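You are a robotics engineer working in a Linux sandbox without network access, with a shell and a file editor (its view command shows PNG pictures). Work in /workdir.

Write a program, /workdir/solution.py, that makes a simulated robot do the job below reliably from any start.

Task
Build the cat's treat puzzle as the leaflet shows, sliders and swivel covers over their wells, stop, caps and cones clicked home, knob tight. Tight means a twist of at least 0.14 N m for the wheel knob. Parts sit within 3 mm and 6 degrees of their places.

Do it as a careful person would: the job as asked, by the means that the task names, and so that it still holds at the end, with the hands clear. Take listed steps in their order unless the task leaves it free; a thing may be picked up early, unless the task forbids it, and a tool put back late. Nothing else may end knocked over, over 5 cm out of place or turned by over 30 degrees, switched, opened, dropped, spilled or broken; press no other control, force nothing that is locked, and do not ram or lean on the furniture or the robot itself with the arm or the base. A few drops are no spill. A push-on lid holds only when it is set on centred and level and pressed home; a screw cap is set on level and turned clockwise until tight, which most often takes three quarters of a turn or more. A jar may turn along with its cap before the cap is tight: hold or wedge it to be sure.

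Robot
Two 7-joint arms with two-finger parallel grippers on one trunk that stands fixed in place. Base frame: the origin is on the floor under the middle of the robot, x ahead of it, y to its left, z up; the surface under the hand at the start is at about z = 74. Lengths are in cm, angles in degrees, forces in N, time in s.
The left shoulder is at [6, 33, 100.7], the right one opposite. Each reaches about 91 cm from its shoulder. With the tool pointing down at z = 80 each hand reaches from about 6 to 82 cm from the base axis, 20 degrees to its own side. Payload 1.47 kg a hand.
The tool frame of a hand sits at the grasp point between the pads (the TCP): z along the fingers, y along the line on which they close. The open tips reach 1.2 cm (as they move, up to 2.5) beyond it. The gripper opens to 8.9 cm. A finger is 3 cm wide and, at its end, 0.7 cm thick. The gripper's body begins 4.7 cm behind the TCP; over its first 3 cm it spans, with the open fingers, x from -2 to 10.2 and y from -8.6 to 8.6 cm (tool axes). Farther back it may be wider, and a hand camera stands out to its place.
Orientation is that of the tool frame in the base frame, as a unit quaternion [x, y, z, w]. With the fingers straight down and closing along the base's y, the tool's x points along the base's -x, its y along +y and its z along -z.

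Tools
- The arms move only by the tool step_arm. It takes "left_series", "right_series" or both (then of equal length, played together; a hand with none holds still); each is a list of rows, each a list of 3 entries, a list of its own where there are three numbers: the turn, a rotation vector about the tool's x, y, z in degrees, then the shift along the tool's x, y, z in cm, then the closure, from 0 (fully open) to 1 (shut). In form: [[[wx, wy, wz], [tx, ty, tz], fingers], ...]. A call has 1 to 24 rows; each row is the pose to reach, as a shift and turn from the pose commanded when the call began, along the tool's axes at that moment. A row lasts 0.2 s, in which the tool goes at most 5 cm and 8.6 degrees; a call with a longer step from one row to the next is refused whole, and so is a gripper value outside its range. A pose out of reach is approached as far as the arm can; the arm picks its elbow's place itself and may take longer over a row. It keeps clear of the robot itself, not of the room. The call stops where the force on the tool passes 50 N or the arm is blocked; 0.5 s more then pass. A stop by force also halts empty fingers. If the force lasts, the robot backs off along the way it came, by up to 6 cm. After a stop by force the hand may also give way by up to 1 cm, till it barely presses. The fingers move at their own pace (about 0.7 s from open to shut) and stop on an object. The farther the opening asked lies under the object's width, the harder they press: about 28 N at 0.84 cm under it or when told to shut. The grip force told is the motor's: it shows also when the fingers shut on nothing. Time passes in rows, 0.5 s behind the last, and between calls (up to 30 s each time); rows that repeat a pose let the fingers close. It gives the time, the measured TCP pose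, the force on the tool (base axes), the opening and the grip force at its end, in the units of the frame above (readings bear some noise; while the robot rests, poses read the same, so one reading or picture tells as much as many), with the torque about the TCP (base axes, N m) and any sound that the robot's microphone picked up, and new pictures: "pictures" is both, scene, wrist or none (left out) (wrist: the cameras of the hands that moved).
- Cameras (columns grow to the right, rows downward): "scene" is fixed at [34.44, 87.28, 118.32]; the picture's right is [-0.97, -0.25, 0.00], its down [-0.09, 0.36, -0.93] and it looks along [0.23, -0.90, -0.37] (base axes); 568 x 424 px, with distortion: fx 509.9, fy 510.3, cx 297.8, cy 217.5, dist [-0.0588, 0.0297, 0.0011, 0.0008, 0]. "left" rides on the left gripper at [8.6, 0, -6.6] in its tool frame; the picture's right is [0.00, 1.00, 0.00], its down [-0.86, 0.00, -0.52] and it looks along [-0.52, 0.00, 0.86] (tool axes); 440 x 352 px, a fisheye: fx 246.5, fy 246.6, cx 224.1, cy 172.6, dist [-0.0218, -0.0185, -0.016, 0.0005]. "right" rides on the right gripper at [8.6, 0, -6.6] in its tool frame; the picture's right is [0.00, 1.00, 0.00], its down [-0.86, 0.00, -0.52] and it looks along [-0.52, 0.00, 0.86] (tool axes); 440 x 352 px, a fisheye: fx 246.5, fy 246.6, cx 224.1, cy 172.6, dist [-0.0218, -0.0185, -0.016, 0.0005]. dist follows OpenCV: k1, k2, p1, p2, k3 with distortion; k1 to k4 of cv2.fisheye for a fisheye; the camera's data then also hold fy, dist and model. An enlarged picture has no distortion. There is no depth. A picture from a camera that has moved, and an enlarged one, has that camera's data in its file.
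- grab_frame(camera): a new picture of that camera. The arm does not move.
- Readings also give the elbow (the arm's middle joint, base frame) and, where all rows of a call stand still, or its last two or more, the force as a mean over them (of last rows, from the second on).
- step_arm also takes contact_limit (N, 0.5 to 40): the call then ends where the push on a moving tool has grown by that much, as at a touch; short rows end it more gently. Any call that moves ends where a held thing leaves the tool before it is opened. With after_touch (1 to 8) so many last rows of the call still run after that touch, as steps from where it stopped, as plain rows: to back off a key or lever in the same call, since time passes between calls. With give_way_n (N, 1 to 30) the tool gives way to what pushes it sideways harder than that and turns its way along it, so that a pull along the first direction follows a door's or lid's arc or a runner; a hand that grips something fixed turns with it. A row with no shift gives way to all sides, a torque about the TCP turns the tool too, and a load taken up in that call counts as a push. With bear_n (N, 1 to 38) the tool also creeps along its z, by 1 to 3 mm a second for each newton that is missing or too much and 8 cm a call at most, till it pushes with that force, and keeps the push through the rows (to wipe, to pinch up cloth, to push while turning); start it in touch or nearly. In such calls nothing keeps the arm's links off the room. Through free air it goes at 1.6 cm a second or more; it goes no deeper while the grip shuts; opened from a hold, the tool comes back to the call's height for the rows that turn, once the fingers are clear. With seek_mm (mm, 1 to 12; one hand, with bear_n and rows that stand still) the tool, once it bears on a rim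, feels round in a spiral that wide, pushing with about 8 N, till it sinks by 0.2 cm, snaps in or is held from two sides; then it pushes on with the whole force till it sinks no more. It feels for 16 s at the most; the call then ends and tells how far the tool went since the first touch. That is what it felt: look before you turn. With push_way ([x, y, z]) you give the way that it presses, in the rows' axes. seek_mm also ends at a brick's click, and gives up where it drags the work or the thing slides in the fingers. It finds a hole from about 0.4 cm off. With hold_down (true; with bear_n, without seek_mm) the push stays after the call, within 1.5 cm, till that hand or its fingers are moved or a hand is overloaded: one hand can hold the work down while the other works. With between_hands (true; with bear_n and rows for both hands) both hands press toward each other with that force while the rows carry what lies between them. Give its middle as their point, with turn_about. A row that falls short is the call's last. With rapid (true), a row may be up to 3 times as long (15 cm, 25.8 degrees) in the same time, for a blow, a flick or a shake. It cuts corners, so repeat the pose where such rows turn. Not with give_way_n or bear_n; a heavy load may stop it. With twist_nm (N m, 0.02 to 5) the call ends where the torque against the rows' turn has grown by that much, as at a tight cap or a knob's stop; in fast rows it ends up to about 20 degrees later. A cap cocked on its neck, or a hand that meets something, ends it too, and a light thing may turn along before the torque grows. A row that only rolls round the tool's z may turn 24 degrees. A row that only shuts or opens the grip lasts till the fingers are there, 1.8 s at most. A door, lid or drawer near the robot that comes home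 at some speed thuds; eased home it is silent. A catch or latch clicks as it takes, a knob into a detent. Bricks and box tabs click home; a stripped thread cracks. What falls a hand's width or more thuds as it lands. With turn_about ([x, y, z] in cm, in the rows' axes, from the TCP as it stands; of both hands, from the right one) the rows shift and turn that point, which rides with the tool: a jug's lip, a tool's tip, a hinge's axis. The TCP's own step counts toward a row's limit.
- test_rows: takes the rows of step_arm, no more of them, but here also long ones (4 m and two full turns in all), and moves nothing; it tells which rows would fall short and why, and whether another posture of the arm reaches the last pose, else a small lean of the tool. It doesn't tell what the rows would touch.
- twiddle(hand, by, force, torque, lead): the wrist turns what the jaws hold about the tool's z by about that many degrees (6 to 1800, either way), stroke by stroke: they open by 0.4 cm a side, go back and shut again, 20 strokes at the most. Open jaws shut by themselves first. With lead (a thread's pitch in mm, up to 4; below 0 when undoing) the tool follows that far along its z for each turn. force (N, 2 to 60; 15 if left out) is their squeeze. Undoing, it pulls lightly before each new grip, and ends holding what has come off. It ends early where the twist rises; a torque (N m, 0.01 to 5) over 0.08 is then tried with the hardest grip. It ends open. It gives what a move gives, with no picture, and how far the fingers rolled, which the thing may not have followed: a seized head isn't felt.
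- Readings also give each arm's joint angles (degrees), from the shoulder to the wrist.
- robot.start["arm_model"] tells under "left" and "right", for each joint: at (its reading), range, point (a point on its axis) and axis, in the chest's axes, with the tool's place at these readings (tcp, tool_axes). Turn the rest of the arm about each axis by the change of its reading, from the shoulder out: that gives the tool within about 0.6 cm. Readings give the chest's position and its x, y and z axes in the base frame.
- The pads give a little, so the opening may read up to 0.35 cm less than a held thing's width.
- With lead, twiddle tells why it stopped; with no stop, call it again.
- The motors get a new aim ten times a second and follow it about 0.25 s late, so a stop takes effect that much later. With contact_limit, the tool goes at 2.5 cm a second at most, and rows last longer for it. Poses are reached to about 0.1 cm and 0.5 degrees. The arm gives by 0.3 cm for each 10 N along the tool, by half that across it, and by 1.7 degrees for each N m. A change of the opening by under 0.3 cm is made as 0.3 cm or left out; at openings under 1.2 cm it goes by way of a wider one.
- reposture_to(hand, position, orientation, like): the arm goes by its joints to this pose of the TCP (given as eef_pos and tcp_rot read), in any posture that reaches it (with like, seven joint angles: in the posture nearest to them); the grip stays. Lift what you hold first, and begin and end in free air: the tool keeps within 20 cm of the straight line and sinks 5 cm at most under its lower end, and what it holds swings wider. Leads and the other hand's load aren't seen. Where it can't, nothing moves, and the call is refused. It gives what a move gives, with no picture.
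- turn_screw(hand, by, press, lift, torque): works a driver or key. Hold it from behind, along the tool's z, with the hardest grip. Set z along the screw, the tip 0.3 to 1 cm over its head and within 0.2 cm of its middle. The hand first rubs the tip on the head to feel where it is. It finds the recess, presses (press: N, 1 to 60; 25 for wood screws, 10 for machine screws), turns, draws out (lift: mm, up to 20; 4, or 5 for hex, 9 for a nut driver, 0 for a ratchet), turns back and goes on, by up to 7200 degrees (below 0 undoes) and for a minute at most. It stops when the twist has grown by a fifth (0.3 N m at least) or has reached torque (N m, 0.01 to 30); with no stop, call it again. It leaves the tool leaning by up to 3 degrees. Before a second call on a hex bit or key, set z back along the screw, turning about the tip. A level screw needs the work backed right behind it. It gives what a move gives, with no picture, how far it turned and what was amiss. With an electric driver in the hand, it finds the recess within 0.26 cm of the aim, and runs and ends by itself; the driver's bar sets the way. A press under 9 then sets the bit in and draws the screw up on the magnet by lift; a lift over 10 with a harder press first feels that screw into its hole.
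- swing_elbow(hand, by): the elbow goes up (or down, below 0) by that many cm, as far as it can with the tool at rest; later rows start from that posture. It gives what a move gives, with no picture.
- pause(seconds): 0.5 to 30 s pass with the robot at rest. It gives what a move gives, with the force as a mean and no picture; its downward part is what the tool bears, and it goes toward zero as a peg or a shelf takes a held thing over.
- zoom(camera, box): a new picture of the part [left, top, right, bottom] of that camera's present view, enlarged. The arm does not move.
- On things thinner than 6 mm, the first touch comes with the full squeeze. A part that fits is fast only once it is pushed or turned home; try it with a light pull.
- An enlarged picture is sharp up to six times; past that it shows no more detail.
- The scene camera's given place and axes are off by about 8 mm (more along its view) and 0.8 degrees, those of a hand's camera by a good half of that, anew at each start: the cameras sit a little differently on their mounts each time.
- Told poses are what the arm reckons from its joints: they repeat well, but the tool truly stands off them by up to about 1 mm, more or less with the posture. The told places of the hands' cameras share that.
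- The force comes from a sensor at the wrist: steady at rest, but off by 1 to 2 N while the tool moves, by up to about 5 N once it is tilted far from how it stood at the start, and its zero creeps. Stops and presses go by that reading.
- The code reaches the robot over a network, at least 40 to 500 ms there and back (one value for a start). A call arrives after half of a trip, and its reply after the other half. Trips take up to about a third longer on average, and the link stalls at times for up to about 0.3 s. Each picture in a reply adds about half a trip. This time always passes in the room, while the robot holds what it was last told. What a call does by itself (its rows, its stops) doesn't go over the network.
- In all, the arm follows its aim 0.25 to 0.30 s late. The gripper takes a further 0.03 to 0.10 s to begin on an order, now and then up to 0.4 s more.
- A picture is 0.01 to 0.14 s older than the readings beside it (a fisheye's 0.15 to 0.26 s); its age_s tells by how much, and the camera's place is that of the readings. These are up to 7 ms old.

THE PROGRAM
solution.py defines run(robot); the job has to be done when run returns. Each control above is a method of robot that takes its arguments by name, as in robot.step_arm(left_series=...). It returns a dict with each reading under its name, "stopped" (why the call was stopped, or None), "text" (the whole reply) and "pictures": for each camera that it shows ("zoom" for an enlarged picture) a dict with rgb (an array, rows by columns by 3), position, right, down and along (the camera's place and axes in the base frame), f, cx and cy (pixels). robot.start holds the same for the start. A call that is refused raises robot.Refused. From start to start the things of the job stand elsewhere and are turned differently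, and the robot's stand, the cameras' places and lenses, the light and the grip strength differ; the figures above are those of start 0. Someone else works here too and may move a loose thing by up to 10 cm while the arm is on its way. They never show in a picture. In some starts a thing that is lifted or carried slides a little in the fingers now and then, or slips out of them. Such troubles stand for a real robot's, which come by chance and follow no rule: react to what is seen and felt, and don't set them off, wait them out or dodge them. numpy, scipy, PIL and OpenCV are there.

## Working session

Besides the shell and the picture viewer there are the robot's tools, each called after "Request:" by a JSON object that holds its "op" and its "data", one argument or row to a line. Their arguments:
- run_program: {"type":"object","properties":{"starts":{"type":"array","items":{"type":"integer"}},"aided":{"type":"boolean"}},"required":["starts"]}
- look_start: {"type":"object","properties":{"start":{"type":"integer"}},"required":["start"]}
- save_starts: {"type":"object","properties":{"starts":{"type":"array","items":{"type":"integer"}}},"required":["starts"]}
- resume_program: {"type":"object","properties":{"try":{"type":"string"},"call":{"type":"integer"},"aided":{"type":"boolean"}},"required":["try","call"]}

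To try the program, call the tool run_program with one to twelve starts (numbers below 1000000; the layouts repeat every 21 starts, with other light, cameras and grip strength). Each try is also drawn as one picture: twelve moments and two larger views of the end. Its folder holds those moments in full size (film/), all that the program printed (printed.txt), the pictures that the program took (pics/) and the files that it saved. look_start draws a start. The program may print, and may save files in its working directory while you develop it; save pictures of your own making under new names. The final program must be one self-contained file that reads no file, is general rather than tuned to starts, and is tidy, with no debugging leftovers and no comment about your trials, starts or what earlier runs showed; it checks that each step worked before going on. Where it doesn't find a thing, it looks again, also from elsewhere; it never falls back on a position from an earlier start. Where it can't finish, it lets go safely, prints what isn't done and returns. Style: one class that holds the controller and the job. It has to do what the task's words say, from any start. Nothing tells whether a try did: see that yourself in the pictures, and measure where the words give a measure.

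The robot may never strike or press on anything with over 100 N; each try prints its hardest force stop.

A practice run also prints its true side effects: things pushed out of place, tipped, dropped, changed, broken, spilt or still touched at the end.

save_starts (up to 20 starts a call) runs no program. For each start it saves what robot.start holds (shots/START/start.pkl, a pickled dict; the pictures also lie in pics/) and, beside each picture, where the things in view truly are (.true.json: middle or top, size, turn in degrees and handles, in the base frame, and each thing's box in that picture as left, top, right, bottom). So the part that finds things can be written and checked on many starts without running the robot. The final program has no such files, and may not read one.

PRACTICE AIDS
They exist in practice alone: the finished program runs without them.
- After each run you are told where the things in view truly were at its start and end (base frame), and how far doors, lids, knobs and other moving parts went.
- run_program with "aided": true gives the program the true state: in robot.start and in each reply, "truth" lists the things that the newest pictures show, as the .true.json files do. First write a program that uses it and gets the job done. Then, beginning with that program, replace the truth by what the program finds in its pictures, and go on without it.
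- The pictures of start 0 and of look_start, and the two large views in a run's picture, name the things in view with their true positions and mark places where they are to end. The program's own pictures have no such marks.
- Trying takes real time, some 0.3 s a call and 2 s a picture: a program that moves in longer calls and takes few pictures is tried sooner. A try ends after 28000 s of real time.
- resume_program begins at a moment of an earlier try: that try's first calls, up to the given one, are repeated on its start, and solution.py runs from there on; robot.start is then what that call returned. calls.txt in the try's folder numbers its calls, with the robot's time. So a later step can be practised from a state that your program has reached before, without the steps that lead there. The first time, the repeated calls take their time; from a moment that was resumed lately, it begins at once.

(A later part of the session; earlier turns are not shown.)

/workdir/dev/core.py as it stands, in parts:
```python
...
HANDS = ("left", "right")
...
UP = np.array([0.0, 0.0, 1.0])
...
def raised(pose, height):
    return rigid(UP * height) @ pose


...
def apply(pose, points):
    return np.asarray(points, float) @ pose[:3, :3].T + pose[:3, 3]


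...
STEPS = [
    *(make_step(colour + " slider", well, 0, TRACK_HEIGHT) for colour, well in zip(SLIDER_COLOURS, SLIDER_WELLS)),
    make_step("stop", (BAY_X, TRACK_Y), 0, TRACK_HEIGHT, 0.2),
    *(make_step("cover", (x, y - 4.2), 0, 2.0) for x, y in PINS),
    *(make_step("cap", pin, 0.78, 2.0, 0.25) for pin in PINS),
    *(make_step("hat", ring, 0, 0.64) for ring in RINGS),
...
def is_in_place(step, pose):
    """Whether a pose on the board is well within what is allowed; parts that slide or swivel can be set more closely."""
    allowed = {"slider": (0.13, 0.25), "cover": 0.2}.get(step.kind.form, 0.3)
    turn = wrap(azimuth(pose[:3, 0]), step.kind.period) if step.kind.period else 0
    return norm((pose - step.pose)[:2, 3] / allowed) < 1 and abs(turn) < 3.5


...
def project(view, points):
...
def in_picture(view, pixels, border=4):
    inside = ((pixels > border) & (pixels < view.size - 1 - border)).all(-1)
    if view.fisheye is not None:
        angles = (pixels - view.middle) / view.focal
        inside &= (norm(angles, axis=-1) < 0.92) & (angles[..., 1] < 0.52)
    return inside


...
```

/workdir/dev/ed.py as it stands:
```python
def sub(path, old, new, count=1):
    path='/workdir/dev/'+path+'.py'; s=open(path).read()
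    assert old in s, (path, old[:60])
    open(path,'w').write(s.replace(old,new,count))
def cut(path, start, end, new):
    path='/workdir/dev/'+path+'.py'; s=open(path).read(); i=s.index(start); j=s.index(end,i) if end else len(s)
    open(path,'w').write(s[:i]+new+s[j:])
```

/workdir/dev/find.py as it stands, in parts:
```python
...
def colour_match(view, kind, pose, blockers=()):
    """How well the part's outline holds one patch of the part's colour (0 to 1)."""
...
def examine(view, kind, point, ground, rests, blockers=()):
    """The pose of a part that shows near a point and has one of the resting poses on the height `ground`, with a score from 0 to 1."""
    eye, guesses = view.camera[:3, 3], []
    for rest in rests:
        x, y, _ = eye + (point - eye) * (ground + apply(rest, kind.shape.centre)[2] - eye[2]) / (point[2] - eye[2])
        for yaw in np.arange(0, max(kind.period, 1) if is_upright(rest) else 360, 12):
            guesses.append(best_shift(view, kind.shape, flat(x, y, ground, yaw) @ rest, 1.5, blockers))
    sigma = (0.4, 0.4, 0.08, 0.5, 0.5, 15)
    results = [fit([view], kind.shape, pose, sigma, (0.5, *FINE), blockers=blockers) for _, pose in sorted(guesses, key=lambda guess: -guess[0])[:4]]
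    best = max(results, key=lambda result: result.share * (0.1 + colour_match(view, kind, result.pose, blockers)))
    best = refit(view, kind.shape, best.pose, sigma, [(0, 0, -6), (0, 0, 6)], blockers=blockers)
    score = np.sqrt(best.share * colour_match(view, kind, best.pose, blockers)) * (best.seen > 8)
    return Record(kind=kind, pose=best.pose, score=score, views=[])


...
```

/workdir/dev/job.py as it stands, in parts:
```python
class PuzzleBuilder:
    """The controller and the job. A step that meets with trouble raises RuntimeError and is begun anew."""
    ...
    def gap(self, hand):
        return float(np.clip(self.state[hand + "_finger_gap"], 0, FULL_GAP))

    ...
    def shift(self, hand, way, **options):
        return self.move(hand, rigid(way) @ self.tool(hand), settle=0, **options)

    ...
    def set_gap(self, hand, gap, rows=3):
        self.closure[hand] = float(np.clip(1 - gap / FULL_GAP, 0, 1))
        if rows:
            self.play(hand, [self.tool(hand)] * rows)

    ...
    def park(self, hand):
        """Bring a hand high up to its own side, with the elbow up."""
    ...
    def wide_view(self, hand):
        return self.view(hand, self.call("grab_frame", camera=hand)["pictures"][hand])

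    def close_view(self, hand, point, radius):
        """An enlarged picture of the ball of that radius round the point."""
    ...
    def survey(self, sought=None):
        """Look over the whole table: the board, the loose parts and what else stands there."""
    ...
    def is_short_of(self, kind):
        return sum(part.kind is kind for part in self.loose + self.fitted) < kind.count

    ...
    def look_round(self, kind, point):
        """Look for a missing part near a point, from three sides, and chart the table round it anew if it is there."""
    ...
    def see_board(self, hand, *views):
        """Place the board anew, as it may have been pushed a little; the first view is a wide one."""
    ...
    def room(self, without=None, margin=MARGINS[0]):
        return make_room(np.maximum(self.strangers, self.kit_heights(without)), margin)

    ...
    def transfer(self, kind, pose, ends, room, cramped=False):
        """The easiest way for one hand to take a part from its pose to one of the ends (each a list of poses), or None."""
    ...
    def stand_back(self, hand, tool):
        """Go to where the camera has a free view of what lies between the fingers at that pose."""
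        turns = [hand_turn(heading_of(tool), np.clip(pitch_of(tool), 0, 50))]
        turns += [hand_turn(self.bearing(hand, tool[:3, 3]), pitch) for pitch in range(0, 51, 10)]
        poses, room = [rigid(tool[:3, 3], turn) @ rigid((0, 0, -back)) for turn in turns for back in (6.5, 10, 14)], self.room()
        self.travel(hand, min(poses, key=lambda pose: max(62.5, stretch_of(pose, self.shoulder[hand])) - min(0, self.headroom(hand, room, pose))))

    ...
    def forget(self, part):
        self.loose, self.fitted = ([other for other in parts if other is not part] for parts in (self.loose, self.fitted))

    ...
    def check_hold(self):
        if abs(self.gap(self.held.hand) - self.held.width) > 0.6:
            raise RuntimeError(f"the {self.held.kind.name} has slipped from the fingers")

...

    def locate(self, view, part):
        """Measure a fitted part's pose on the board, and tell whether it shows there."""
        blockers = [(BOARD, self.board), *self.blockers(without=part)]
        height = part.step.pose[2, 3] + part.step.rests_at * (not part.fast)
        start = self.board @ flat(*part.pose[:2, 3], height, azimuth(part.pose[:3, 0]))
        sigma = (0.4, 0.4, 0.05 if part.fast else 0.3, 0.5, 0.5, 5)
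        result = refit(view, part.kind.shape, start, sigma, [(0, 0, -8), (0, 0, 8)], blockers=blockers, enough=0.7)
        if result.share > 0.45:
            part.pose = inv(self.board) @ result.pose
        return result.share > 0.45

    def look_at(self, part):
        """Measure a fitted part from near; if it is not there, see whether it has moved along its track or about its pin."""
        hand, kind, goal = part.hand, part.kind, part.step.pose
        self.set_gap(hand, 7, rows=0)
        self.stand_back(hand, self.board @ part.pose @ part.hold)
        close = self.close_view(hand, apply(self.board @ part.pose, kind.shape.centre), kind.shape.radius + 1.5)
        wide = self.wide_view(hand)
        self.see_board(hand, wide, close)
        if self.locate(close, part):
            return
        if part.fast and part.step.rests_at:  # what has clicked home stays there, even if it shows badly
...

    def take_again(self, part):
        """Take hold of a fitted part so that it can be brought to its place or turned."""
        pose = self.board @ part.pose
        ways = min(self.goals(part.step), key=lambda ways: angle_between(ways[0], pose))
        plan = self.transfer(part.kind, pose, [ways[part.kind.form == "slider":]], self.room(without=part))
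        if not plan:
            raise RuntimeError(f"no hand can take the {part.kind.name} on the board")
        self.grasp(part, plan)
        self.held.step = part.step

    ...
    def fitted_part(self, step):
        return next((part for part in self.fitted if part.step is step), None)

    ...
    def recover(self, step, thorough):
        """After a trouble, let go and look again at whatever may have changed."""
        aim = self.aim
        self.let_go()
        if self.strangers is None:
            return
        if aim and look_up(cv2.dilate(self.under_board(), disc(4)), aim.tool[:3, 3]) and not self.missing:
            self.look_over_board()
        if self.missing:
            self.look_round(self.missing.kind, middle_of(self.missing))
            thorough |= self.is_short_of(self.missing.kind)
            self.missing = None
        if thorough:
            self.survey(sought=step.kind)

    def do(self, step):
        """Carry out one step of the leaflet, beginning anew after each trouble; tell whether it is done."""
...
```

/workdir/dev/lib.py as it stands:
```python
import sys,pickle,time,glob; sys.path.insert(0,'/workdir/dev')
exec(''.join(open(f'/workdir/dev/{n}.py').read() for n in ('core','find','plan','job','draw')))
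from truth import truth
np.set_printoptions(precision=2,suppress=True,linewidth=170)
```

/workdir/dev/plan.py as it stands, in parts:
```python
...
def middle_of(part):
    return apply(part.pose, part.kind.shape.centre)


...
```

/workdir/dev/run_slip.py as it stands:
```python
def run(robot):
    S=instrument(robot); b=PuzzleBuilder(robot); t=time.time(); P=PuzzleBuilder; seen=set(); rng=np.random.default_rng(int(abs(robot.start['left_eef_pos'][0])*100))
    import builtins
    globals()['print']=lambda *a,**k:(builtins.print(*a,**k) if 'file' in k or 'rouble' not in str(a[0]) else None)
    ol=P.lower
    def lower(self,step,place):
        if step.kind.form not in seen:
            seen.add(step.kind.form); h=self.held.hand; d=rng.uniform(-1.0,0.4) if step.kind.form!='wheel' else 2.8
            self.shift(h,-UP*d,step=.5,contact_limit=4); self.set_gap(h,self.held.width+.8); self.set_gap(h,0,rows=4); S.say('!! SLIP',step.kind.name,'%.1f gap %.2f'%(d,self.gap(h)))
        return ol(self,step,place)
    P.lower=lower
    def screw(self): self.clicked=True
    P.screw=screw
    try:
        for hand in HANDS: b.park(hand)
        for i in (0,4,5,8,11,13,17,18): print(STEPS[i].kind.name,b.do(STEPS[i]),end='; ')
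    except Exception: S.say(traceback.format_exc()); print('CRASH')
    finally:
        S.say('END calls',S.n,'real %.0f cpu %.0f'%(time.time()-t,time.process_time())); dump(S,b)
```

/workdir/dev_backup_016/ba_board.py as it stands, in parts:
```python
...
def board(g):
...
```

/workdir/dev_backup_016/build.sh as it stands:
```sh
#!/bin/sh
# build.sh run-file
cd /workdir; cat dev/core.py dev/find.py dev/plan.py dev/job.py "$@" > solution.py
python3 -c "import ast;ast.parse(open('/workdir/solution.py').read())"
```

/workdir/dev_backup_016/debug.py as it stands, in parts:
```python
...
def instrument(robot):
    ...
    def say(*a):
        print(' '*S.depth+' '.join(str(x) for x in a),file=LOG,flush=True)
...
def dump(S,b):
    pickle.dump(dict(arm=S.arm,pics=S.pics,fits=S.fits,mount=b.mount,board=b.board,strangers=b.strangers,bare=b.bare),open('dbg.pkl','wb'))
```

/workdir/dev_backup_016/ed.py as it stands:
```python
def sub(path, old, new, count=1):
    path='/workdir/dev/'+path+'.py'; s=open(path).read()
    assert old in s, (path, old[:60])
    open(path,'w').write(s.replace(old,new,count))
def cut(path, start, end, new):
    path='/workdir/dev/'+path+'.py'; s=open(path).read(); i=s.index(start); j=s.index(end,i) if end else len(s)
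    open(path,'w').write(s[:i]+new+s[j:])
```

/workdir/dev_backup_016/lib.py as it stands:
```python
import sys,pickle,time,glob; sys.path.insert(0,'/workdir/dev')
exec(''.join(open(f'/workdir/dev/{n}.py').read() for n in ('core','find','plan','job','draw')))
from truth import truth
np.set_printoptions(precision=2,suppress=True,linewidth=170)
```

```bash
cd /workdir; grep -h -o 'Trouble with the.*\|!! .*' runs/02[01]_start*/log.txt runs/02[01]_start*/printed.txt | sed 's/[0-9.]\+//g' | sort | uniq -c | sort -rn | head -30; grep -nE '!!|>> (put|take|surv|rev|look_r)|REFUSED|found|END|Trace' runs/022_start10/log.txt | cut -c1-170 | head -60; cat dev/debug.py | head -80
```

```text
      6 !! travel # RuntimeError('the left arm was stopped in row  (left hand): the held thing left the tool; the commanded pose is now the measured one')
      5 !! travel # RuntimeError('the right arm was stopped in row  (right hand): the held thing left the tool; the commanded pose is now the measured one')
      2 !! look_at # RuntimeError('the hat is not where it was left')
      2 !! align # RuntimeError('the fingers would be in the way of the cone')
      1 !! travel # RuntimeError('the left arm does not get there')
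      1 !! lower # RuntimeError('the wheel has slipped from the fingers')
      1 !! inspect # RuntimeError('the red slider is not where it was')
      1 !! inspect # RuntimeError('the green slider is not where it was')
      1 !! inspect # RuntimeError('the blue slider is not where it was')
      1 !! insert # RuntimeError('the cover has met its pin and tipped in the fingers')
      1 !! grasp # RuntimeError('the fingers did not close on the red slider')
      1 !! grasp # RuntimeError('the fingers did not close on the green slider')
      1 !! grasp # RuntimeError('the fingers did not close on the blue slider')
      1 !! align # RuntimeError('the cone has slipped from the fingers')
4: >> survey #2
23:!! SLIP red slider 0.2 gap 1.58
55:!! grip_anew #95 RuntimeError('the red slider has slipped from the fingers')
61:!! look_at #105 RuntimeError('the red slider is not where it was left')
66: >> take_again #112
68:!! grasp #114 RuntimeError('the fingers met something over the red slider')
73: >> take_again #122
75:!! grasp #124 RuntimeError('the fingers met something over the red slider')
80: >> take_again #132
82:!! grasp #135 RuntimeError('the fingers did not close on the red slider')
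85: >> survey #142
91: >> take_again #166
93:!! grasp #169 RuntimeError('the fingers did not close on the red slider')
98: >> take_again #179
100:!! grasp #181 RuntimeError('the fingers met something over the red slider')
105: >> take_again #189
132:!! guide #232 RuntimeError('the red slider sticks')
138:!! look_at #244 RuntimeError('the red slider is not where it was left')
143:!! look_at #253 RuntimeError('the red slider is not where it was left')
151:!! travel #263 RuntimeError('the left arm does not get there')
155: >> put_aside #265
167:!! travel #288 RuntimeError('the right arm does not get there')
171: >> put_aside #290
173:!! travel #291 RuntimeError('the right arm was stopped in row 10 (right hand): the held thing left the tool; the commanded pose is now the measured one')
181: found sto[56.1 -15.9 75.3]0.95/0
191:!! travel #312 RuntimeError('the left arm does not get there')
195: >> put_aside #314
208:!! align #340 RuntimeError('the stop has slipped from the fingers')
219: found 
220: >> survey #349
230:!! travel #381 RuntimeError('the right arm does not get there')
234: >> put_aside #383
247:!! travel #410 RuntimeError('the left arm does not get there')
251: >> put_aside #412
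263:!! travel #435 RuntimeError('the right arm does not get there')
267: >> put_aside #437
280:!! travel #461 RuntimeError('the left arm does not get there')
284: >> put_aside #463
296:!! travel #485 RuntimeError('the left arm does not get there')
311:!! SLIP cover -0.4 gap 0.00
313:!! lower #506 RuntimeError('the cover has slipped from the fingers')
321: found cov[77.6 16.1 78.1]0.75/16
323:!! inspect #517 RuntimeError('the cover is not where it was')
329: found cov[77.5 16.1 78.1]0.71/18
366:!! SLIP cap -0.4 gap 0.00
368:!! lower #576 RuntimeError('the cap has slipped from the fingers')
375: found cap[80.1 16.2 77.7]0.82/7
421:!! SLIP hat -0.2 gap 0.00
423:!! lower #653 RuntimeError('the hat has slipped from the fingers')
430: found hat[71.6 15.0 77.8]0.88/12
469:!! travel #723 RuntimeError('the right arm was stopped in row 3 (right hand): the held thing left the tool; the commanded pose is now the measured one')
475: found con[55.7 -23.3 75.1]0.91/90
503:!! SLIP cone 0.2 gap 2.12
535:!! SLIP wheel 2.8 gap 0.76
537:!! lower #837 RuntimeError('the wheel has slipped from the fingers')
544: found 
545: >> survey #850
590:!! SLIP knob -0.4 gap 2.84
600:!! align #937 RuntimeError('something is in the way of the knob')
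605: >> put_aside #940


# ================= development only
import pickle, time, traceback
def instrument(robot):
    LOG=open('log.txt','w'); S=Record(n=0,depth=0,pics=[],fits=[],arm=[])
    def say(*a):
        print(' '*S.depth+' '.join(str(x) for x in a),file=LOG,flush=True)
    def v3(v,n=2): return '['+' '.join('%.*f'%(n,x) for x in v)+']'
    def d6(d): return v3(d[:3])+v3(np.degrees(d[3:]),1)
    P=PuzzleBuilder
    oc=P.call
    def call(self,name,**a):
        S.n+=1
        try: r=oc(self,name,**a)
        except Exception as e:
            say('#%d'%S.n,name,'REFUSED',e); raise
        if name=='test_rows':
            say(' #%d'%S.n,'test_rows',len(a.get('left_series') or a.get('right_series')),repr(r['text'])[:600],[k for k in r if not k.startswith(('left','right'))]); return r
        extra=[l for l in r['text'].split('\n') if l.strip() and not l.startswith(('left_','right_','chest','time')) and 'allow' not in l and 'picture' not in l and 'stops so far' not in l and name!='swing_elbow' or 'leant' in l]
        hand=a.get('hand') or ('left' if 'left_series' in a else 'right')
        S.arm.append((S.n,name,hand,self.state['time_s'],self.state[hand+'_joint angles'],self.state[hand+'_elbow'],self.state[hand+'_eef_pos']))
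        if abs(self.state[hand+'_elbow'][1])>50 or name=='swing_elbow': say('  elbow #%d'%S.n,name[:5],hand,v3(self.state[hand+'_elbow'],0),v3(self.state[hand+'_joint angles'],0))
        opts={k:v for k,v in a.items() if not k.endswith('series') and k not in('position','orientation','like','hand')}
        st=r.get('stopped') or ''
        extra=[l for l in extra if not (st and st[:30] in l)]
        if 'changed by as much' in st: st='TOUCH'
        if name not in('zoom','grab_frame') and (st or extra or (opts and name not in('reposture_to','swing_elbow')) or norm(self.force(hand))>7):
            t=self.tool(hand)
            say(' #%d'%S.n,hand[0],name[:4],' '.join('%s=%s'%(k[:7],v) for k,v in opts.items()),v3(t[:3,3]),'F',v3(self.state[hand+'_contact_force'],1),'Tz %.2f'%self.state[hand+'_torque'][2],'gap %.2f'%self.gap(hand),st[:200],' / '.join(extra)[:300])
        return r
    P.call=call
    ov=P.view
    def view(self,hand,picture):
        v=ov(self,hand,picture); v.n=S.n
        S.pics.append(dict(n=S.n,hand=hand,picture={k:x for k,x in picture.items() if k!='rgb'},tool=v.tool,gap=self.gap(hand),mount=self.mount[hand],wood=self.wood[hand],board=self.board,
            held=self.held and (self.held.kind.name,self.held.pose),fitted=[(p.kind.name,p.pose) for p in self.fitted],loose=[(p.kind.name,p.pose) for p in self.loose],z=self.table_z))
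        return v
    P.view=view
    def wrap_(name,before=None,after=None):
        if not hasattr(P,name): return
        f=getattr(P,name)
        def g(self,*a,**k):
            m=before(self,*a,**k) if before else None
            try: r=f(self,*a,**k)
            except Exception as e:
                if not getattr(e,'told',0): say('!!',name,'#%d'%S.n,repr(e)); e.told=1
                raise
            if after: after(self,m,r,*a,**k)
            return r
        setattr(P,name,g)
    def joints(b,h): return v3(b.state[h+'_joint angles'],0)
    def pitch(t): return np.degrees(np.arcsin(t[2,0]))
    wrap_('do',lambda b,s:say('==',s.kind.name,'#%d t=%.0f'%(S.n,b.state['time_s'])))
    wrap_('calibrate',None,lambda b,m,r,h,v:say('calib',h,'z %.2f'%r,d6(difference(b.mount[h]@rigid(CAMERA),rigid(CAMERA))),v3(b.board[:3,3])))
    wrap_('take_stock',None,lambda b,m,r,*a:say('stock',len(b.loose),' '.join('%s(%.0f,%.0f)%.2f'%(p.kind.name[:3],*middle_of(p)[:2],p.score) for p in b.loose)))
    wrap_('make_out',None,lambda b,m,r,k,p,vs,**kw:len(vs)>1 and r.score>.45 and say('   make_out',[getattr(v,'n',0) for v in vs],k.name,v3(p,0),'->',v3(middle_of(r),1),'tilt %.0f score %.2f'%(tilt_of(r.pose),r.score)))
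    wrap_('inspect',lambda b,h,p:middle_of(p),lambda b,m,r,h,p:say(' inspect #%d'%S.n,h,v3(middle_of(p)),'moved',v3(middle_of(p)-m),'score %.2f tilt %.0f'%(p.score,tilt_of(p.pose))))
    wrap_('pick',None,lambda b,m,r,*a:say(' picked',r.hand,'final' if r.final else 'relay'+v3(r.end[:2,3],0),'pitch %.0f cost %.1f gap %.2f'%(pitch(b.tool(r.hand)),r.cost,b.gap(r.hand)),joints(b,r.hand)))
    def last(name):
        f=[f for f in S.fits[-40:] if (f[1]=='board')==(name=='board') and S.n-f[0][0]<2]
        return 'sh %.2f/%d x%d'%(max(x[3] for x in f),f[-1][4],len(f)) if f else ''
    wrap_('see_held',lambda b,*a:b.held.pose,lambda b,m,r,*a:say(' held #%d'%r.n,d6(difference(b.held.pose,m)),last('p')))
    wrap_('see_board',lambda b,*a:b.board,lambda b,m,r,*a:say(' board #%d'%S.n,d6(difference(b.board,m,m[:3,:3])),'z %.2f'%b.board[2,3],last('board')))
    wrap_('lower',lambda b,*a:(b.tool(b.held.hand),S.n),lambda b,m,r,s,p:say(' LOWERED',s.kind.name,r[0],'beside %.1f'%r[1],'left %.2f'%((inv(b.board)@b.held_pose())[2,3]-p[2,3]),'calls',S.n-m[1],'gave(tool)',v3(((b.tool(b.held.hand)-m[0])[:3,3]@hand_turn(heading_of(m[0]),0))[:2]),'board',v3(((b.tool(b.held.hand)-m[0])[:3,3]@b.board[:3,:3])[:2]),'pitch %.0f'%pitch(m[0]),joints(b,b.held.hand)))
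    def sw_after(b,m,r,h,point,deg,way,**k):
        if b.held and b.held.kind.form=='knob' and b.held.step:
            if deg<0:
                S.turned-=deg; tw=b.torque(h,point)[2]
                if abs(tw-S.tz)>.05 or norm(b.push())>6 or r: say('   twist #%d turned %.0f by %.1f %.3f'%(S.n,S.turned,deg,tw-S.tz),'F',v3(b.push(),1),'gap %.2f'%b.gap(h),r or '')
            else: S.tz=b.torque(h,point)[2]
    wrap_('swing',None,sw_after)
    def sc_before(b):
        S.turned=0; S.tz=b.torque(b.held.hand,b.held_pose()[:3,3])[2]; say(' >> screw #%d'%S.n); return b.held_pose()
    wrap_('screw',sc_before,lambda b,m,r:say(' SCREWED #%d turned %.0f'%(S.n,S.turned),v3((b.held_pose()-m)[:3,3])))
    wrap_('stroke_ends',None,lambda b,m,r,*a:say('  stroke ends',r))
    wrap_('locate',None,lambda b,m,r,v,p,*a:say(' CHECK #%d'%v.n,p.kind.name,d6(difference(p.pose,p.step.pose)),r,last('p')))
    wrap_('look_round',lambda b,k,p:(say(' look_round #%d'%S.n,k.name,v3(p,0)),len(b.loose))[1],lambda b,m,r,*a:say(' found',' '.join('%s%s%.2f/%.0f'%(p.kind.name[:3],v3(middle_of(p),1),p.score,tilt_of(p.pose)) for p in b.loose[m:])))
    wrap_('park',lambda b,h:norm(b.tool(h)[:2,3]-(36,40*SIDE[h]))>2 and joints(b,h),lambda b,m,r,h:m and say(' parked',h,m))
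    for n in ('review','take_again','put_aside','recover','look_over_board','survey','grip_anew'): wrap_(n,lambda b,*a,n=n,**k:say(' >>',n,'#%d'%S.n))
```

```bash
cd /workdir; python3 - <<'E'
import re,glob,collections,numpy as np
d=collections.defaultdict(list)
for f in glob.glob('runs/02[01]_start*/log.txt'):
    s=open(f).read().split('>> review')[0]
    for m in re.finditer(r'CHECK #\d+ ([a-z ]+) \[.*\] (True|False) sh ([\d.]+)',s): d[m[1].split()[-1]].append(float(m[3]))
for k,v in d.items(): print(k,len(v),np.sort(v)[:8],np.median(v))
E
grep -n -B12 -A14 "the hat is not where" runs/02[01]_start*/log.txt | cut -d/ -f2- | cut -c1-190 | head -64; sed -n 80,200p dev/debug.py; sed -n 1,40p dev/show.py
```

```text
slider 64 [0.72 0.78 0.81 0.84 0.85 0.85 0.85 0.87] 0.95
stop 16 [0.82 0.83 0.87 0.9  0.91 0.93 0.94 0.94] 0.94
cover 48 [0.75 0.77 0.79 0.87 0.88 0.89 0.9  0.9 ] 0.94
cap 48 [0.89 0.89 0.91 0.94 0.96 0.96 0.96 0.98] 1.0
hat 32 [0.95 0.96 0.97 0.97 0.97 0.97 0.97 0.97] 1.0
cone 64 [0.96 0.98 0.98 0.98 0.98 0.98 0.98 0.98] 1.0
wheel 16 [0.79 0.79 0.81 0.82 0.84 0.84 0.84 0.85] 0.85
knob 16 [0.69 0.75 0.75 0.81 0.88 0.88 0.88 0.9 ] 0.9
021_start33/log.txt-521- board #949 [-0.18 0.07 -0.06][0.0 0.0 0.1] z 76.19 sh 0.63/930 x1
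021_start33/log.txt-522- CHECK #948 cover [0.49 -0.10 -0.01][0.1 -0.1 5.0] True sh 0.94/124 x1
021_start33/log.txt-523- >> take_again #949
021_start33/log.txt-524- parked left [26 49 22 56 -22 71 33]
021_start33/log.txt-525- #953 r step contact=6 [65.88 -9.66 79.69] F [0.1 -0.2 -0.1] Tz 0.01 gap 2.75  
021_start33/log.txt-526- >> grip_anew #954
021_start33/log.txt-527- #958 r step contact=4.5 [66.01 -9.31 79.66] F [-0.3 -0.2 0.0] Tz 0.02 gap 1.40  
021_start33/log.txt-528- board #963 [0.19 -0.07 0.02][-0.0 -0.0 -0.1] z 76.22 sh 0.66/769 x1
021_start33/log.txt-529- CHECK #962 cover [-0.12 -0.05 0.01][0.1 0.0 -2.7] True sh 0.94/89 x1
021_start33/log.txt-530-== hat #963 t=1516
021_start33/log.txt-531- board #966 [-0.00 -0.02 0.01][0.0 -0.0 0.0] z 76.22 sh 0.59/803 x9
021_start33/log.txt-532- CHECK #965 hat [-0.00 0.01 -0.03][-0.1 -0.2 118.7] False sh 0.35/68 x4
021_start33/log.txt:533:!! look_at #966 RuntimeError('the hat is not where it was left')
021_start33/log.txt-534- >> recover #966
021_start33/log.txt-535- look_round #966 hat [64 1 78]
021_start33/log.txt-536- parked right [24 36 11 86 -13 49 29]
021_start33/log.txt-537-   make_out [971, 973] hat [60 -7 77] -> [60.3 -6.7 77.9] tilt 10 score 0.90
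021_start33/log.txt-538-   make_out [973, 975] hat [60 -7 77] -> [60.3 -6.7 78.0] tilt 7 score 0.94
021_start33/log.txt-539- found hat[75.5 -11.9 75.4]0.95/0
021_start33/log.txt-540-  elbow #977 swing left [-2 25 128] [-34 -31 24 129 14 76 -27]
021_start33/log.txt-541- parked left [-34 20 54 116 -7 35 -31]
021_start33/log.txt-542-   make_out [983, 971] hat [76 -12 75] -> [75.3 -12.1 75.5] tilt 0 score 0.95
021_start33/log.txt-543-  hole hat 0.21 True
021_start33/log.txt-544- inspect #983 right [75.27 -12.14 75.50] moved [-0.27 -0.20 0.08] score 0.95 tilt 180
021_start33/log.txt-545- parked right [10 44 27 92 -88 56 117]
021_start33/log.txt-546-   make_out [991, 971] hat [75 -12 75] -> [75.4 -12.0 75.5] tilt 0 score 0.97
021_start33/log.txt-547-  hole hat 0.20 True
--
021_start33/log.txt-583- #1070 l step contact=8 [63.60 1.11 80.86] F [-0.1 -0.2 0.0] Tz 0.00 gap 4.15  
021_start33/log.txt-584- held #1071 [-0.02 -0.01 0.00][0.1 -0.2 0.2] sh 0.87/89 x1
021_start33/log.txt-585- board #1072 [0.03 0.02 0.03][0.0 -0.0 0.0] z 76.22 sh 0.57/742 x9
021_start33/log.txt-586- #1073 l step contact=8 [63.55 1.25 80.97] F [-0.1 -0.2 0.1] Tz 0.00 gap 4.15  
021_start33/log.txt-587- #1074 l step contact=4 [63.63 1.19 79.74] F [-0.1 -0.2 0.4] Tz 0.00 gap 4.15 TOUCH 
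021_start33/log.txt-588- LOWERED hat True beside -1.4 left -0.07 calls 1 gave(tool) [0.09 0.03] board [0.03 0.09] pitch 0 [21 48 12 76 -11 57 17]
021_start33/log.txt-589- board #1079 [-0.05 -0.02 -0.03][0.0 -0.0 0.1] z 76.19 sh 0.63/953 x1
021_start33/log.txt-590- CHECK #1078 hat [-0.02 0.04 -0.01][0.1 0.1 135.0] True sh 1.00/64 x1
021_start33/log.txt-591-== hat #1079 t=1714
021_start33/log.txt-592- parked left [20 43 13 73 -10 64 16]
021_start33/log.txt-593- board #1084 [0.16 -0.03 0.03][-0.0 0.0 -0.2] z 76.22 sh 0.58/876 x9
021_start33/log.txt-594- CHECK #1083 hat [0.01 0.05 -0.01][-0.0 -0.1 90.5] False sh 0.27/64 x4
021_start33/log.txt:595:!! look_at #1084 RuntimeError('the hat is not where it was left')
021_start33/log.txt-596- >> recover #1084
021_start33/log.txt-597- look_round #1084 hat [62 -5 78]
021_start33/log.txt-598-   make_out [1088, 1086] hat [60 -7 77] -> [60.1 -6.8 78.0] tilt 13 score 0.88
021_start33/log.txt-599-   make_out [1086, 1090] hat [60 -7 77] -> [60.2 -6.8 78.0] tilt 9 score 0.89
021_start33/log.txt-600- found hat[60.2 -6.8 78.0]0.89/9
021_start33/log.txt-601-   make_out [1092, 1086, 1090] hat [60 -7 78] -> [60.3 -6.9 77.9] tilt 8 score 0.84
021_start33/log.txt-602-  hole hat 0.95 False
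021_start33/log.txt-603- inspect #1092 right [60.27 -6.91 77.92] moved [0.05 -0.06 -0.10] score 0.84 tilt 8
021_start33/log.txt-604- #1094 r step contact=6 [60.05 -7.18 80.07] F [-0.2 -0.6 -0.1] Tz 0.03 gap 5.60  
021_start33/log.txt-605- picked right relay[48 4] pitch 8 cost 0.7 gap 4.15 [-4 35 32 104 -23 41 -22]
021_start33/log.txt-606- held #1098 [0.07 0.01 0.01][0.2 2.7 -0.2] sh 0.84/88 x1
021_start33/log.txt-607- #1099 r step contact=5 [48.08 4.06 78.41] F [-0.1 -0.3 -0.2] Tz 0.01 gap 4.15  
021_start33/log.txt-608- #1100 r step contact=3 [48.09 4.05 77.58] F [-0.4 -0.7 0.9] Tz 0.01 gap 4.15 TOUCH 
021_start33/log.txt-609-  hole hat 1.04 False
    for n in ('review','take_again','put_aside','recover','look_over_board','survey','grip_anew'): wrap_(n,lambda b,*a,n=n,**k:say(' >>',n,'#%d'%S.n))
    for n in ('travel','route','align','press','guide','look_at','set_down','insert','grasp','fetch','carry_out'): wrap_(n)
    of=globals()['fit']
    def fit_(views,shape,*a,**k):
        r=of(views,shape,*a,**k)
        name='board' if shape is BOARD else next((n for n,s in SHAPES.items() if s is shape),'hand')
        S.fits.append(([getattr(v,'n',-1) for v in views],name,r.pose,r.share,r.seen)); return r
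    globals()['fit']=fit_
    def hole_(view,kind,pose):
        radii = 0.7 * kind.hole, (kind.hole + kind.widths[0] / 2) / 2
        inner, outer = (sample(view.rgb, project(view, apply(pose, circle(0, 0, kind.height, radius)))[None])[0].sum(1) for radius in radii)
        r=oh(view,kind,pose); say('  hole',kind.name,'%.2f'%np.median(inner / (outer + 0.01)),r); return r
    oh=globals()['shows_hole']; globals()['shows_hole']=hole_
    S.say=say
    return S
def dump(S,b):
    pickle.dump(dict(arm=S.arm,pics=S.pics,fits=S.fits,mount=b.mount,board=b.board,strangers=b.strangers,bare=b.bare),open('dbg.pkl','wb'))
# show.py run cols zoom n1 n2 ... : pictures with the last fits made on them
exec(open('/workdir/dev/lib.py').read())
def load(run):
    D=pickle.load(open(f'/workdir/runs/{run}/dbg.pkl','rb')); D['run']=run
    fs=sorted((f for f in glob.glob(f'/workdir/runs/{run}/pics/*.png') if '/000_' not in f),key=lambda f:int(f.split('/')[-1].split('_')[0]))
    for p,f in zip(D['pics'][::-1],fs[::-1]): p['file']=f
    D['byn']={p['n']:p for p in D['pics']}; return D
def getview(D,n):
    p=D['byn'][n]; f=p['file']
    v=make_view(dict(p['picture'],position=apply(p['tool'],CAMERA),rgb=cv2.imread(f)[...,::-1]),p['tool'],p['gap'],p['mount']); v.table=p['wood']; v.info=p; v.n=n
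    return v
if __name__=='__main__':
    D=load(sys.argv[1]); ims=[];L=[]
    for n in map(int,sys.argv[4:]):
        v=getview(D,n); best={}
        for ns,name,pose,share,seen in D['fits']:
            if n in ns and (name not in best or share>best[name][1]): best[name]=(pose,share)
        bl=[(SHAPES[k],p) for k,(p,s) in best.items() if k!='board']+[(KINDS[k].shape,v.info['board']@p) for k,p in v.info['fitted']]
        im=overlay(v,[(SHAPES[k],p,(0,255,0)) for k,(p,s) in best.items() if k!='board']+[(v.hand,v.tool,(255,200,0))],float(sys.argv[3]))
        if 'board' in best:
            im2=overlay(v,[(BOARD,best['board'][0],(0,0,255))],float(sys.argv[3]),blockers=bl); base=overlay(v,[],float(sys.argv[3])); im=np.where((im2!=base).any(2,keepdims=True),im2,im)
        ims.append(im); L.append(f'{n} '+' '.join('%s %.2f'%(k,s) for k,(p,s) in best.items()))
    montage(ims,int(sys.argv[2]),labels=L)
```

```bash
cd /workdir; cp -r dev dev_backup_022; python3 - <<'E'
exec(open('/workdir/dev/ed.py').read())
sub('job','''    def locate(self, view, part):
''','''    def locate(self, view, part, enough=0.45):
''')
sub('job','''        if result.share > 0.45:
            part.pose = inv(self.board) @ result.pose
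        return result.share > 0.45

    def look_at(self, part):
        """Measure a fitted part from near; if it is not there, see whether it has moved along its track or about its pin."""
        hand, kind, goal = part.hand, part.kind, part.step.pose
        self.set_gap(hand, 7, rows=0)
        self.stand_back(hand, self.board @ part.pose @ part.hold)
        close = self.close_view(hand, apply(self.board @ part.pose, kind.shape.centre), kind.shape.radius + 1.5)
        wide = self.wide_view(hand)
        self.see_board(hand, wide, close)
        if self.locate(close, part):
''','''        if result.share > enough:
            part.pose = inv(self.board) @ result.pose
        return result.share > enough

    def views_of(self, part):
        """A close and a wide view of a part on the board, which is placed anew by them."""
        hand, shape = part.hand, part.kind.shape
        self.set_gap(hand, 7, rows=0)
        self.stand_back(hand, self.board @ part.pose @ part.hold)
        close = self.close_view(hand, apply(self.board @ part.pose, shape.centre), shape.radius + 1.5)
        wide = self.wide_view(hand)
        self.see_board(hand, wide, close)
        return close, wide

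    def look_at(self, part):
        """Measure a fitted part from near; if it is not there, see whether it has moved along its track or about its pin."""
        kind, goal = part.kind, part.step.pose
        close, wide = self.views_of(part)
        if self.locate(close, part):
''')
sub('job','''    def take_again(self, part):
''','''    def has_dropped_in(self, step):
        """Whether a part that went missing over its place has fallen into it; it then counts as fitted."""
        place = self.board @ step.pose
        plan = norm((self.missing.pose - place)[:2, 3]) < 4 and self.transfer(step.kind, place, [[place]], self.room())
        if not plan:
            return False
        part = Record(kind=step.kind, pose=step.pose, step=step, hand=plan.hand, hold=plan.hold, fast=not step.rests_at)
        close, _ = self.views_of(part)
        if self.locate(close, part, enough=0.68) and is_in_place(step, part.pose):
            self.fitted.append(part)
        return bool(self.fitted_part(step))

    def take_again(self, part):
''')
sub('job','''        if self.missing:
            self.look_round(self.missing.kind, middle_of(self.missing))
            thorough |= self.is_short_of(self.missing.kind)
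            self.missing = None
''','''        if self.missing and not self.has_dropped_in(step):
            self.look_round(self.missing.kind, middle_of(self.missing))
            thorough |= self.is_short_of(self.missing.kind)
        self.missing = None
''')
sub('find','''    score = np.sqrt(best.share * colour_match(view, kind, best.pose, blockers)) * (best.seen > 8)
''','''    shown = best.seen > 8 and in_picture(view, project(view, apply(best.pose, kind.shape.centre)))
    score = np.sqrt(best.share * colour_match(view, kind, best.pose, blockers)) * shown
''')
s=open('/workdir/dev/debug.py').read()
s=s.replace("lambda b,m,r,v,p,*a:say(' CHECK","lambda b,m,r,v,p,*a,**k:say(' CHECK").replace("'review','take_again'","'review','has_dropped_in','take_again'")
open('/workdir/dev/debug.py','w').write(s)
open('/workdir/dev/run_slip.py','w').write('''def run(robot):
    S=instrument(robot); b=PuzzleBuilder(robot); t=time.time(); P=PuzzleBuilder; seen=set(); rng=np.random.default_rng(int(abs(robot.start['left_eef_pos'][0])*100))
    import builtins
    globals()['print']=lambda *a,**k:(builtins.print(*a,**k) if 'file' in k or 'rouble' not in str(a[0]) else None)
    ol=P.lower
    def lower(self,step,place):
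        if step.kind.form not in seen:
            seen.add(step.kind.form); h=self.held.hand; d=rng.uniform(-1.0,0.3)
            self.shift(h,-UP*d,step=.5,contact_limit=4); self.set_gap(h,self.held.width+.8); self.shift(h,UP*2.5); self.set_gap(h,0,rows=4); S.say('!! SLIP',step.kind.name,'%.1f gap %.2f'%(d,self.gap(h)))
            self.check_hold()
        return ol(self,step,place)
    P.lower=lower
    def screw(self): self.clicked=True
    P.screw=screw; STEPS[18].pose=raised(STEPS[18].pose,.7); STEPS[18].rests_at=.22
    try:
        for hand in HANDS: b.park(hand)
        b.survey()
        for i in (4,5,8,11,13,17,18):
            st=STEPS[i]; b.missing=Record(kind=st.kind,pose=b.board@st.pose); S.say('!! EMPTY',st.kind.name); r=b.has_dropped_in(st); b.missing=None
            if r: print('FALSE',st.kind.name,end='; '); b.forget(b.fitted_part(st))
            print(st.kind.name,b.do(st),end='; ')
    except Exception: S.say(traceback.format_exc()); print('CRASH')
    finally:
        S.say('END calls',S.n,'real %.0f cpu %.0f'%(time.time()-t,time.process_time())); dump(S,b)
''')
E
sh dev/build.sh dev/debug.py dev/run_slip.py
```

```text
(no output)
```

Request:
{"op": "run_program", "data": {
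  "starts": [0,2,6,10,11]
}}

```text
start 0: the program ran to its end; ended at 528 s after 353 calls; force stops 0; side effects: none; picture: runs/023_start0/film.png
truly, at the start (base frame, cm): puzzle board middle [46.0, -0.3, 77.0], turned 7.0 degrees; red slider middle [44.6, 27.1, 75.3], turned 121.0 degrees; yellow slider middle [68.1, 13.8, 75.3], turned 50.0 degrees; green slider middle [59.8, 25.3, 75.3], turned 105.0 degrees; blue slider middle [71.7, 0.0, 75.3], turned -160.0 degrees; swivel cover middle [38.7, 16.6, 75.2], turned -90.0 degrees; swivel cover middle [68.9, 38.6, 75.2], turned 172.0 degrees; swivel cover middle [74.9, 19.2, 75.2], turned -4.0 degrees; treat hat middle [70.5, -32.7, 75.4], turned -1.0 degrees; treat hat middle [43.5, -20.1, 75.4], turned 62.0 degrees; treat wheel middle [49.3, -30.9, 75.3], turned -91.0 degrees; track stop middle [67.3, -13.0, 75.3], turned -87.0 degrees; pin cap middle [67.4, 30.8, 74.8], turned -109.0 degrees; pin cap middle [83.2, 28.8, 74.8], turned -100.0 degrees; pin cap middle [73.6, 31.3, 74.8], turned 25.0 degrees; paw cone middle [30.7, -29.5, 75.1], turned 46.0 degrees
truly, at the end (base frame, cm): puzzle board middle [46.0, -0.3, 77.0], turned 7.0 degrees; red slider middle [44.6, 27.1, 75.3], turned 121.0 degrees; yellow slider middle [68.1, 13.8, 75.3], turned 50.0 degrees; green slider middle [59.8, 25.3, 75.3], turned 105.0 degrees; blue slider middle [71.7, 0.0, 75.3], turned -160.0 degrees; swivel cover middle [38.7, 16.6, 75.2], turned -90.0 degrees; swivel cover middle [68.9, 38.6, 75.2], turned 172.0 degrees; swivel cover middle [33.2, 4.2, 77.4], turned 8.0 degrees; treat hat middle [70.5, -32.7, 75.4], turned -1.0 degrees; treat hat middle [34.5, -3.0, 77.6], turned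 68.0 degrees; treat wheel middle [53.1, 6.0, 77.5], turned -58.0 degrees; track stop middle [55.7, -6.6, 77.5], turned -174.0 degrees; pin cap middle [67.4, 30.8, 74.8], turned -109.0 degrees; pin cap middle [32.9, 6.6, 77.8], turned -57.0 degrees; pin cap middle [73.6, 31.3, 74.8], turned 25.0 degrees; paw cone middle [30.7, -29.5, 75.1], turned 46.0 degrees
stop True; cover True; cap True; hat True; cone True; wheel True; knob True;

start 2: the program ran to its end; ended at 514 s after 359 calls; force stops 0; side effects: none; picture: runs/023_start2/film.png
truly, at the start (base frame, cm): puzzle board middle [59.0, 0.8, 77.0], turned -5.0 degrees; red slider middle [55.7, 24.4, 75.3], turned -155.0 degrees; yellow slider middle [70.7, 20.6, 75.3], turned -27.0 degrees; green slider middle [81.3, 34.9, 75.3], turned -164.0 degrees; blue slider middle [38.6, 10.4, 75.3], turned -141.0 degrees; swivel cover middle [75.1, 48.7, 75.2], turned 9.0 degrees; swivel cover middle [63.9, 40.0, 75.2], turned 13.0 degrees; swivel cover middle [68.4, 30.2, 75.2], turned -154.0 degrees; treat hat middle [79.4, -33.8, 75.4], turned -156.0 degrees; treat hat middle [76.1, -22.2, 75.4], turned 68.0 degrees; treat wheel middle [63.7, -26.4, 75.3], turned -179.0 degrees; track stop middle [47.8, -24.6, 75.3], turned -115.0 degrees; pin cap middle [31.9, 34.1, 74.8], turned 77.0 degrees; pin cap middle [46.7, 23.6, 74.8], turned 148.0 degrees; pin cap middle [54.7, 30.8, 74.8], turned 151.0 degrees; paw cone middle [49.5, -19.0, 75.1], turned 2.0 degrees
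truly, at the end (base frame, cm): puzzle board middle [59.0, 0.8, 77.0], turned -5.0 degrees; red slider middle [55.7, 24.4, 75.3], turned -155.0 degrees; yellow slider middle [70.7, 20.6, 75.3], turned -27.0 degrees; green slider middle [81.3, 34.9, 75.3], turned -164.0 degrees; blue slider middle [38.6, 10.4, 75.3], turned -141.0 degrees; swivel cover middle [47.4, 7.8, 77.4], turned -4.0 degrees; swivel cover middle [63.9, 40.0, 75.2], turned 13.0 degrees; swivel cover middle [68.4, 30.2, 75.2], turned -154.0 degrees; treat hat middle [79.4, -33.8, 75.4], turned -156.0 degrees; treat hat middle [47.2, 0.5, 77.6], turned 123.0 degrees; treat wheel middle [67.2, 5.6, 77.5], turned -166.0 degrees; track stop middle [67.2, -7.4, 77.5], turned 175.0 degrees; pin cap middle [31.9, 34.1, 74.8], turned 77.0 degrees; pin cap middle [47.5, 10.1, 77.8], turned 132.0 degrees; pin cap middle [54.7, 30.8, 74.8], turned 151.0 degrees; paw cone middle [49.5, -19.0, 75.1], turned 2.0 degrees
stop True; cover True; cap True; hat True; cone True; wheel True; knob True;

start 6: the program ran to its end; ended at 507 s after 322 calls; force stops 0; side effects: none; picture: runs/023_start6/film.png
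truly, at the start (base frame, cm): puzzle board middle [66.0, 4.5, 77.0], turned -90.0 degrees; red slider middle [69.2, 34.2, 75.3], turned 124.0 degrees; yellow slider middle [75.0, 25.6, 75.3], turned 24.0 degrees; green slider middle [46.2, 16.1, 75.3], turned -66.0 degrees; blue slider middle [46.2, 39.8, 75.3], turned -105.0 degrees; swivel cover middle [36.9, 27.5, 75.2], turned 103.0 degrees; swivel cover middle [92.0, 30.8, 75.2], turned -119.0 degrees; swivel cover middle [37.9, 13.6, 75.2], turned -24.0 degrees; treat hat middle [45.4, 4.2, 75.4], turned -4.0 degrees; treat hat middle [50.2, -24.5, 75.4], turned 147.0 degrees; treat wheel middle [58.9, -24.9, 75.3], turned 179.0 degrees; track stop middle [36.0, -9.7, 75.3], turned 77.0 degrees; pin cap middle [64.5, 47.1, 74.8], turned -126.0 degrees; pin cap middle [67.5, 28.5, 74.8], turned 75.0 degrees; pin cap middle [73.2, 50.6, 74.8], turned 24.0 degrees; paw cone middle [70.9, -15.6, 75.1], turned 62.0 degrees
truly, at the end (base frame, cm): puzzle board middle [66.0, 4.5, 77.0], turned -90.0 degrees; red slider middle [69.2, 34.2, 75.3], turned 124.0 degrees; yellow slider middle [75.0, 25.6, 75.3], turned 24.0 degrees; green slider middle [46.2, 16.1, 75.3], turned -66.0 degrees; blue slider middle [46.2, 39.8, 75.3], turned -105.0 degrees; swivel cover middle [72.0, 16.7, 77.4], turned -88.0 degrees; swivel cover middle [92.0, 30.8, 75.2], turned -119.0 degrees; swivel cover middle [37.9, 13.6, 75.2], turned -24.0 degrees; treat hat middle [45.4, 4.2, 75.4], turned -4.0 degrees; treat hat middle [64.8, 16.4, 77.6], turned -174.0 degrees; treat wheel middle [71.4, -3.3, 77.5], turned 160.0 degrees; track stop middle [58.5, -4.3, 77.5], turned 89.0 degrees; pin cap middle [64.5, 47.1, 74.8], turned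 -126.0 degrees; pin cap middle [74.4, 16.7, 77.8], turned 62.0 degrees; pin cap middle [73.2, 50.6, 74.8], turned 24.0 degrees; paw cone middle [70.9, -15.6, 75.1], turned 62.0 degrees
stop True; cover True; cap True; hat True; cone True; wheel True; knob True;

start 10: the program ran to its end; ended at 731 s after 424 calls; force stops 0; side effects: none; picture: runs/023_start10/film.png
truly, at the start (base frame, cm): puzzle board middle [71.6, 3.7, 77.0], turned -90.0 degrees; red slider middle [77.7, 35.1, 75.3], turned -25.0 degrees; yellow slider middle [51.3, 29.5, 75.3], turned 20.0 degrees; green slider middle [58.9, 27.6, 75.3], turned -100.0 degrees; blue slider middle [69.9, 50.1, 75.3], turned 48.0 degrees; swivel cover middle [53.8, 8.0, 75.2], turned 10.0 degrees; swivel cover middle [71.8, 24.7, 75.2], turned -42.0 degrees; swivel cover middle [85.7, 33.2, 75.2], turned 6.0 degrees; treat hat middle [58.5, -42.4, 75.4], turned -38.0 degrees; treat hat middle [77.1, -17.9, 75.4], turned 32.0 degrees; treat wheel middle [66.3, -27.8, 75.3], turned 127.0 degrees; track stop middle [46.2, 0.7, 75.3], turned -50.0 degrees; pin cap middle [63.7, 44.8, 74.8], turned 148.0 degrees; pin cap middle [80.8, 23.3, 74.8], turned 179.0 degrees; pin cap middle [47.9, 10.5, 74.8], turned -79.0 degrees; paw cone middle [88.4, -26.3, 75.1], turned -157.0 degrees
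truly, at the end (base frame, cm): puzzle board middle [71.7, 3.9, 77.0], turned -90.0 degrees; red slider middle [77.7, 35.1, 75.3], turned -25.0 degrees; yellow slider middle [51.3, 29.5, 75.3], turned 20.0 degrees; green slider middle [58.9, 27.6, 75.3], turned -100.0 degrees; blue slider middle [69.9, 50.1, 75.3], turned 48.0 degrees; swivel cover middle [53.8, 8.0, 75.2], turned 10.0 degrees; swivel cover middle [77.9, 16.1, 77.4], turned -91.0 degrees; swivel cover middle [85.7, 33.2, 75.2], turned 6.0 degrees; treat hat middle [70.5, 15.7, 77.6], turned 96.0 degrees; treat hat middle [77.1, -17.9, 75.4], turned 32.0 degrees; treat wheel middle [77.1, -4.0, 77.5], turned 89.0 degrees; track stop middle [64.1, -4.9, 77.5], turned -91.0 degrees; pin cap middle [63.7, 44.8, 74.8], turned 148.0 degrees; pin cap middle [80.8, 23.3, 74.8], turned 179.0 degrees; pin cap middle [80.2, 16.0, 77.8], turned -144.0 degrees; paw cone middle [69.9, 3.3, 78.2], turned -25.0 degrees
stop True; cover True; cap True; hat True; cone True; wheel True; knob True;

start 11: the program ran to its end; ended at 595 s after 360 calls; force stops 0; side effects: none; picture: runs/023_start11/film.png
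truly, at the start (base frame, cm): puzzle board middle [69.3, -3.6, 77.0], turned -89.0 degrees; red slider middle [64.3, 18.2, 75.3], turned 170.0 degrees; yellow slider middle [52.2, 35.3, 75.3], turned -90.0 degrees; green slider middle [79.1, 39.5, 75.3], turned -6.0 degrees; blue slider middle [75.7, 26.2, 75.3], turned 164.0 degrees; swivel cover middle [70.7, 35.1, 75.2], turned 95.0 degrees; swivel cover middle [52.7, 19.0, 75.2], turned 164.0 degrees; swivel cover middle [68.8, 49.2, 75.2], turned 154.0 degrees; treat hat middle [48.1, 8.6, 75.4], turned -171.0 degrees; treat hat middle [60.8, -34.8, 75.4], turned -46.0 degrees; treat wheel middle [76.6, -42.6, 75.3], turned -13.0 degrees; track stop middle [58.9, -41.8, 75.3], turned -177.0 degrees; pin cap middle [40.5, 23.1, 74.8], turned -96.0 degrees; pin cap middle [58.7, 22.7, 74.8], turned -117.0 degrees; pin cap middle [72.9, 16.4, 74.8], turned -62.0 degrees; paw cone middle [53.3, -8.5, 75.1], turned -158.0 degrees
truly, at the end (base frame, cm): puzzle board middle [69.3, -3.6, 77.0], turned -89.0 degrees; red slider middle [64.3, 18.2, 75.3], turned 170.0 degrees; yellow slider middle [52.2, 35.3, 75.3], turned -90.0 degrees; green slider middle [79.1, 39.5, 75.3], turned -6.0 degrees; blue slider middle [75.7, 26.2, 75.3], turned 164.0 degrees; swivel cover middle [70.7, 35.1, 75.2], turned 95.0 degrees; swivel cover middle [75.1, 8.7, 77.4], turned -89.0 degrees; swivel cover middle [68.8, 49.2, 75.2], turned 154.0 degrees; treat hat middle [48.1, 8.6, 75.4], turned -171.0 degrees; treat hat middle [67.8, 8.0, 77.6], turned -50.0 degrees; treat wheel middle [74.9, -11.3, 77.5], turned 5.0 degrees; track stop middle [62.0, -12.7, 77.5], turned -89.0 degrees; pin cap middle [77.5, 8.7, 77.8],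 turned 168.0 degrees; pin cap middle [59.1, 32.1, 74.8], turned -116.0 degrees; pin cap middle [72.9, 16.4, 74.8], turned -62.0 degrees; paw cone middle [53.3, -8.5, 75.1], turned -158.0 degrees
stop True; cover True; cap True; hat True; cone True; wheel True; knob True;
```

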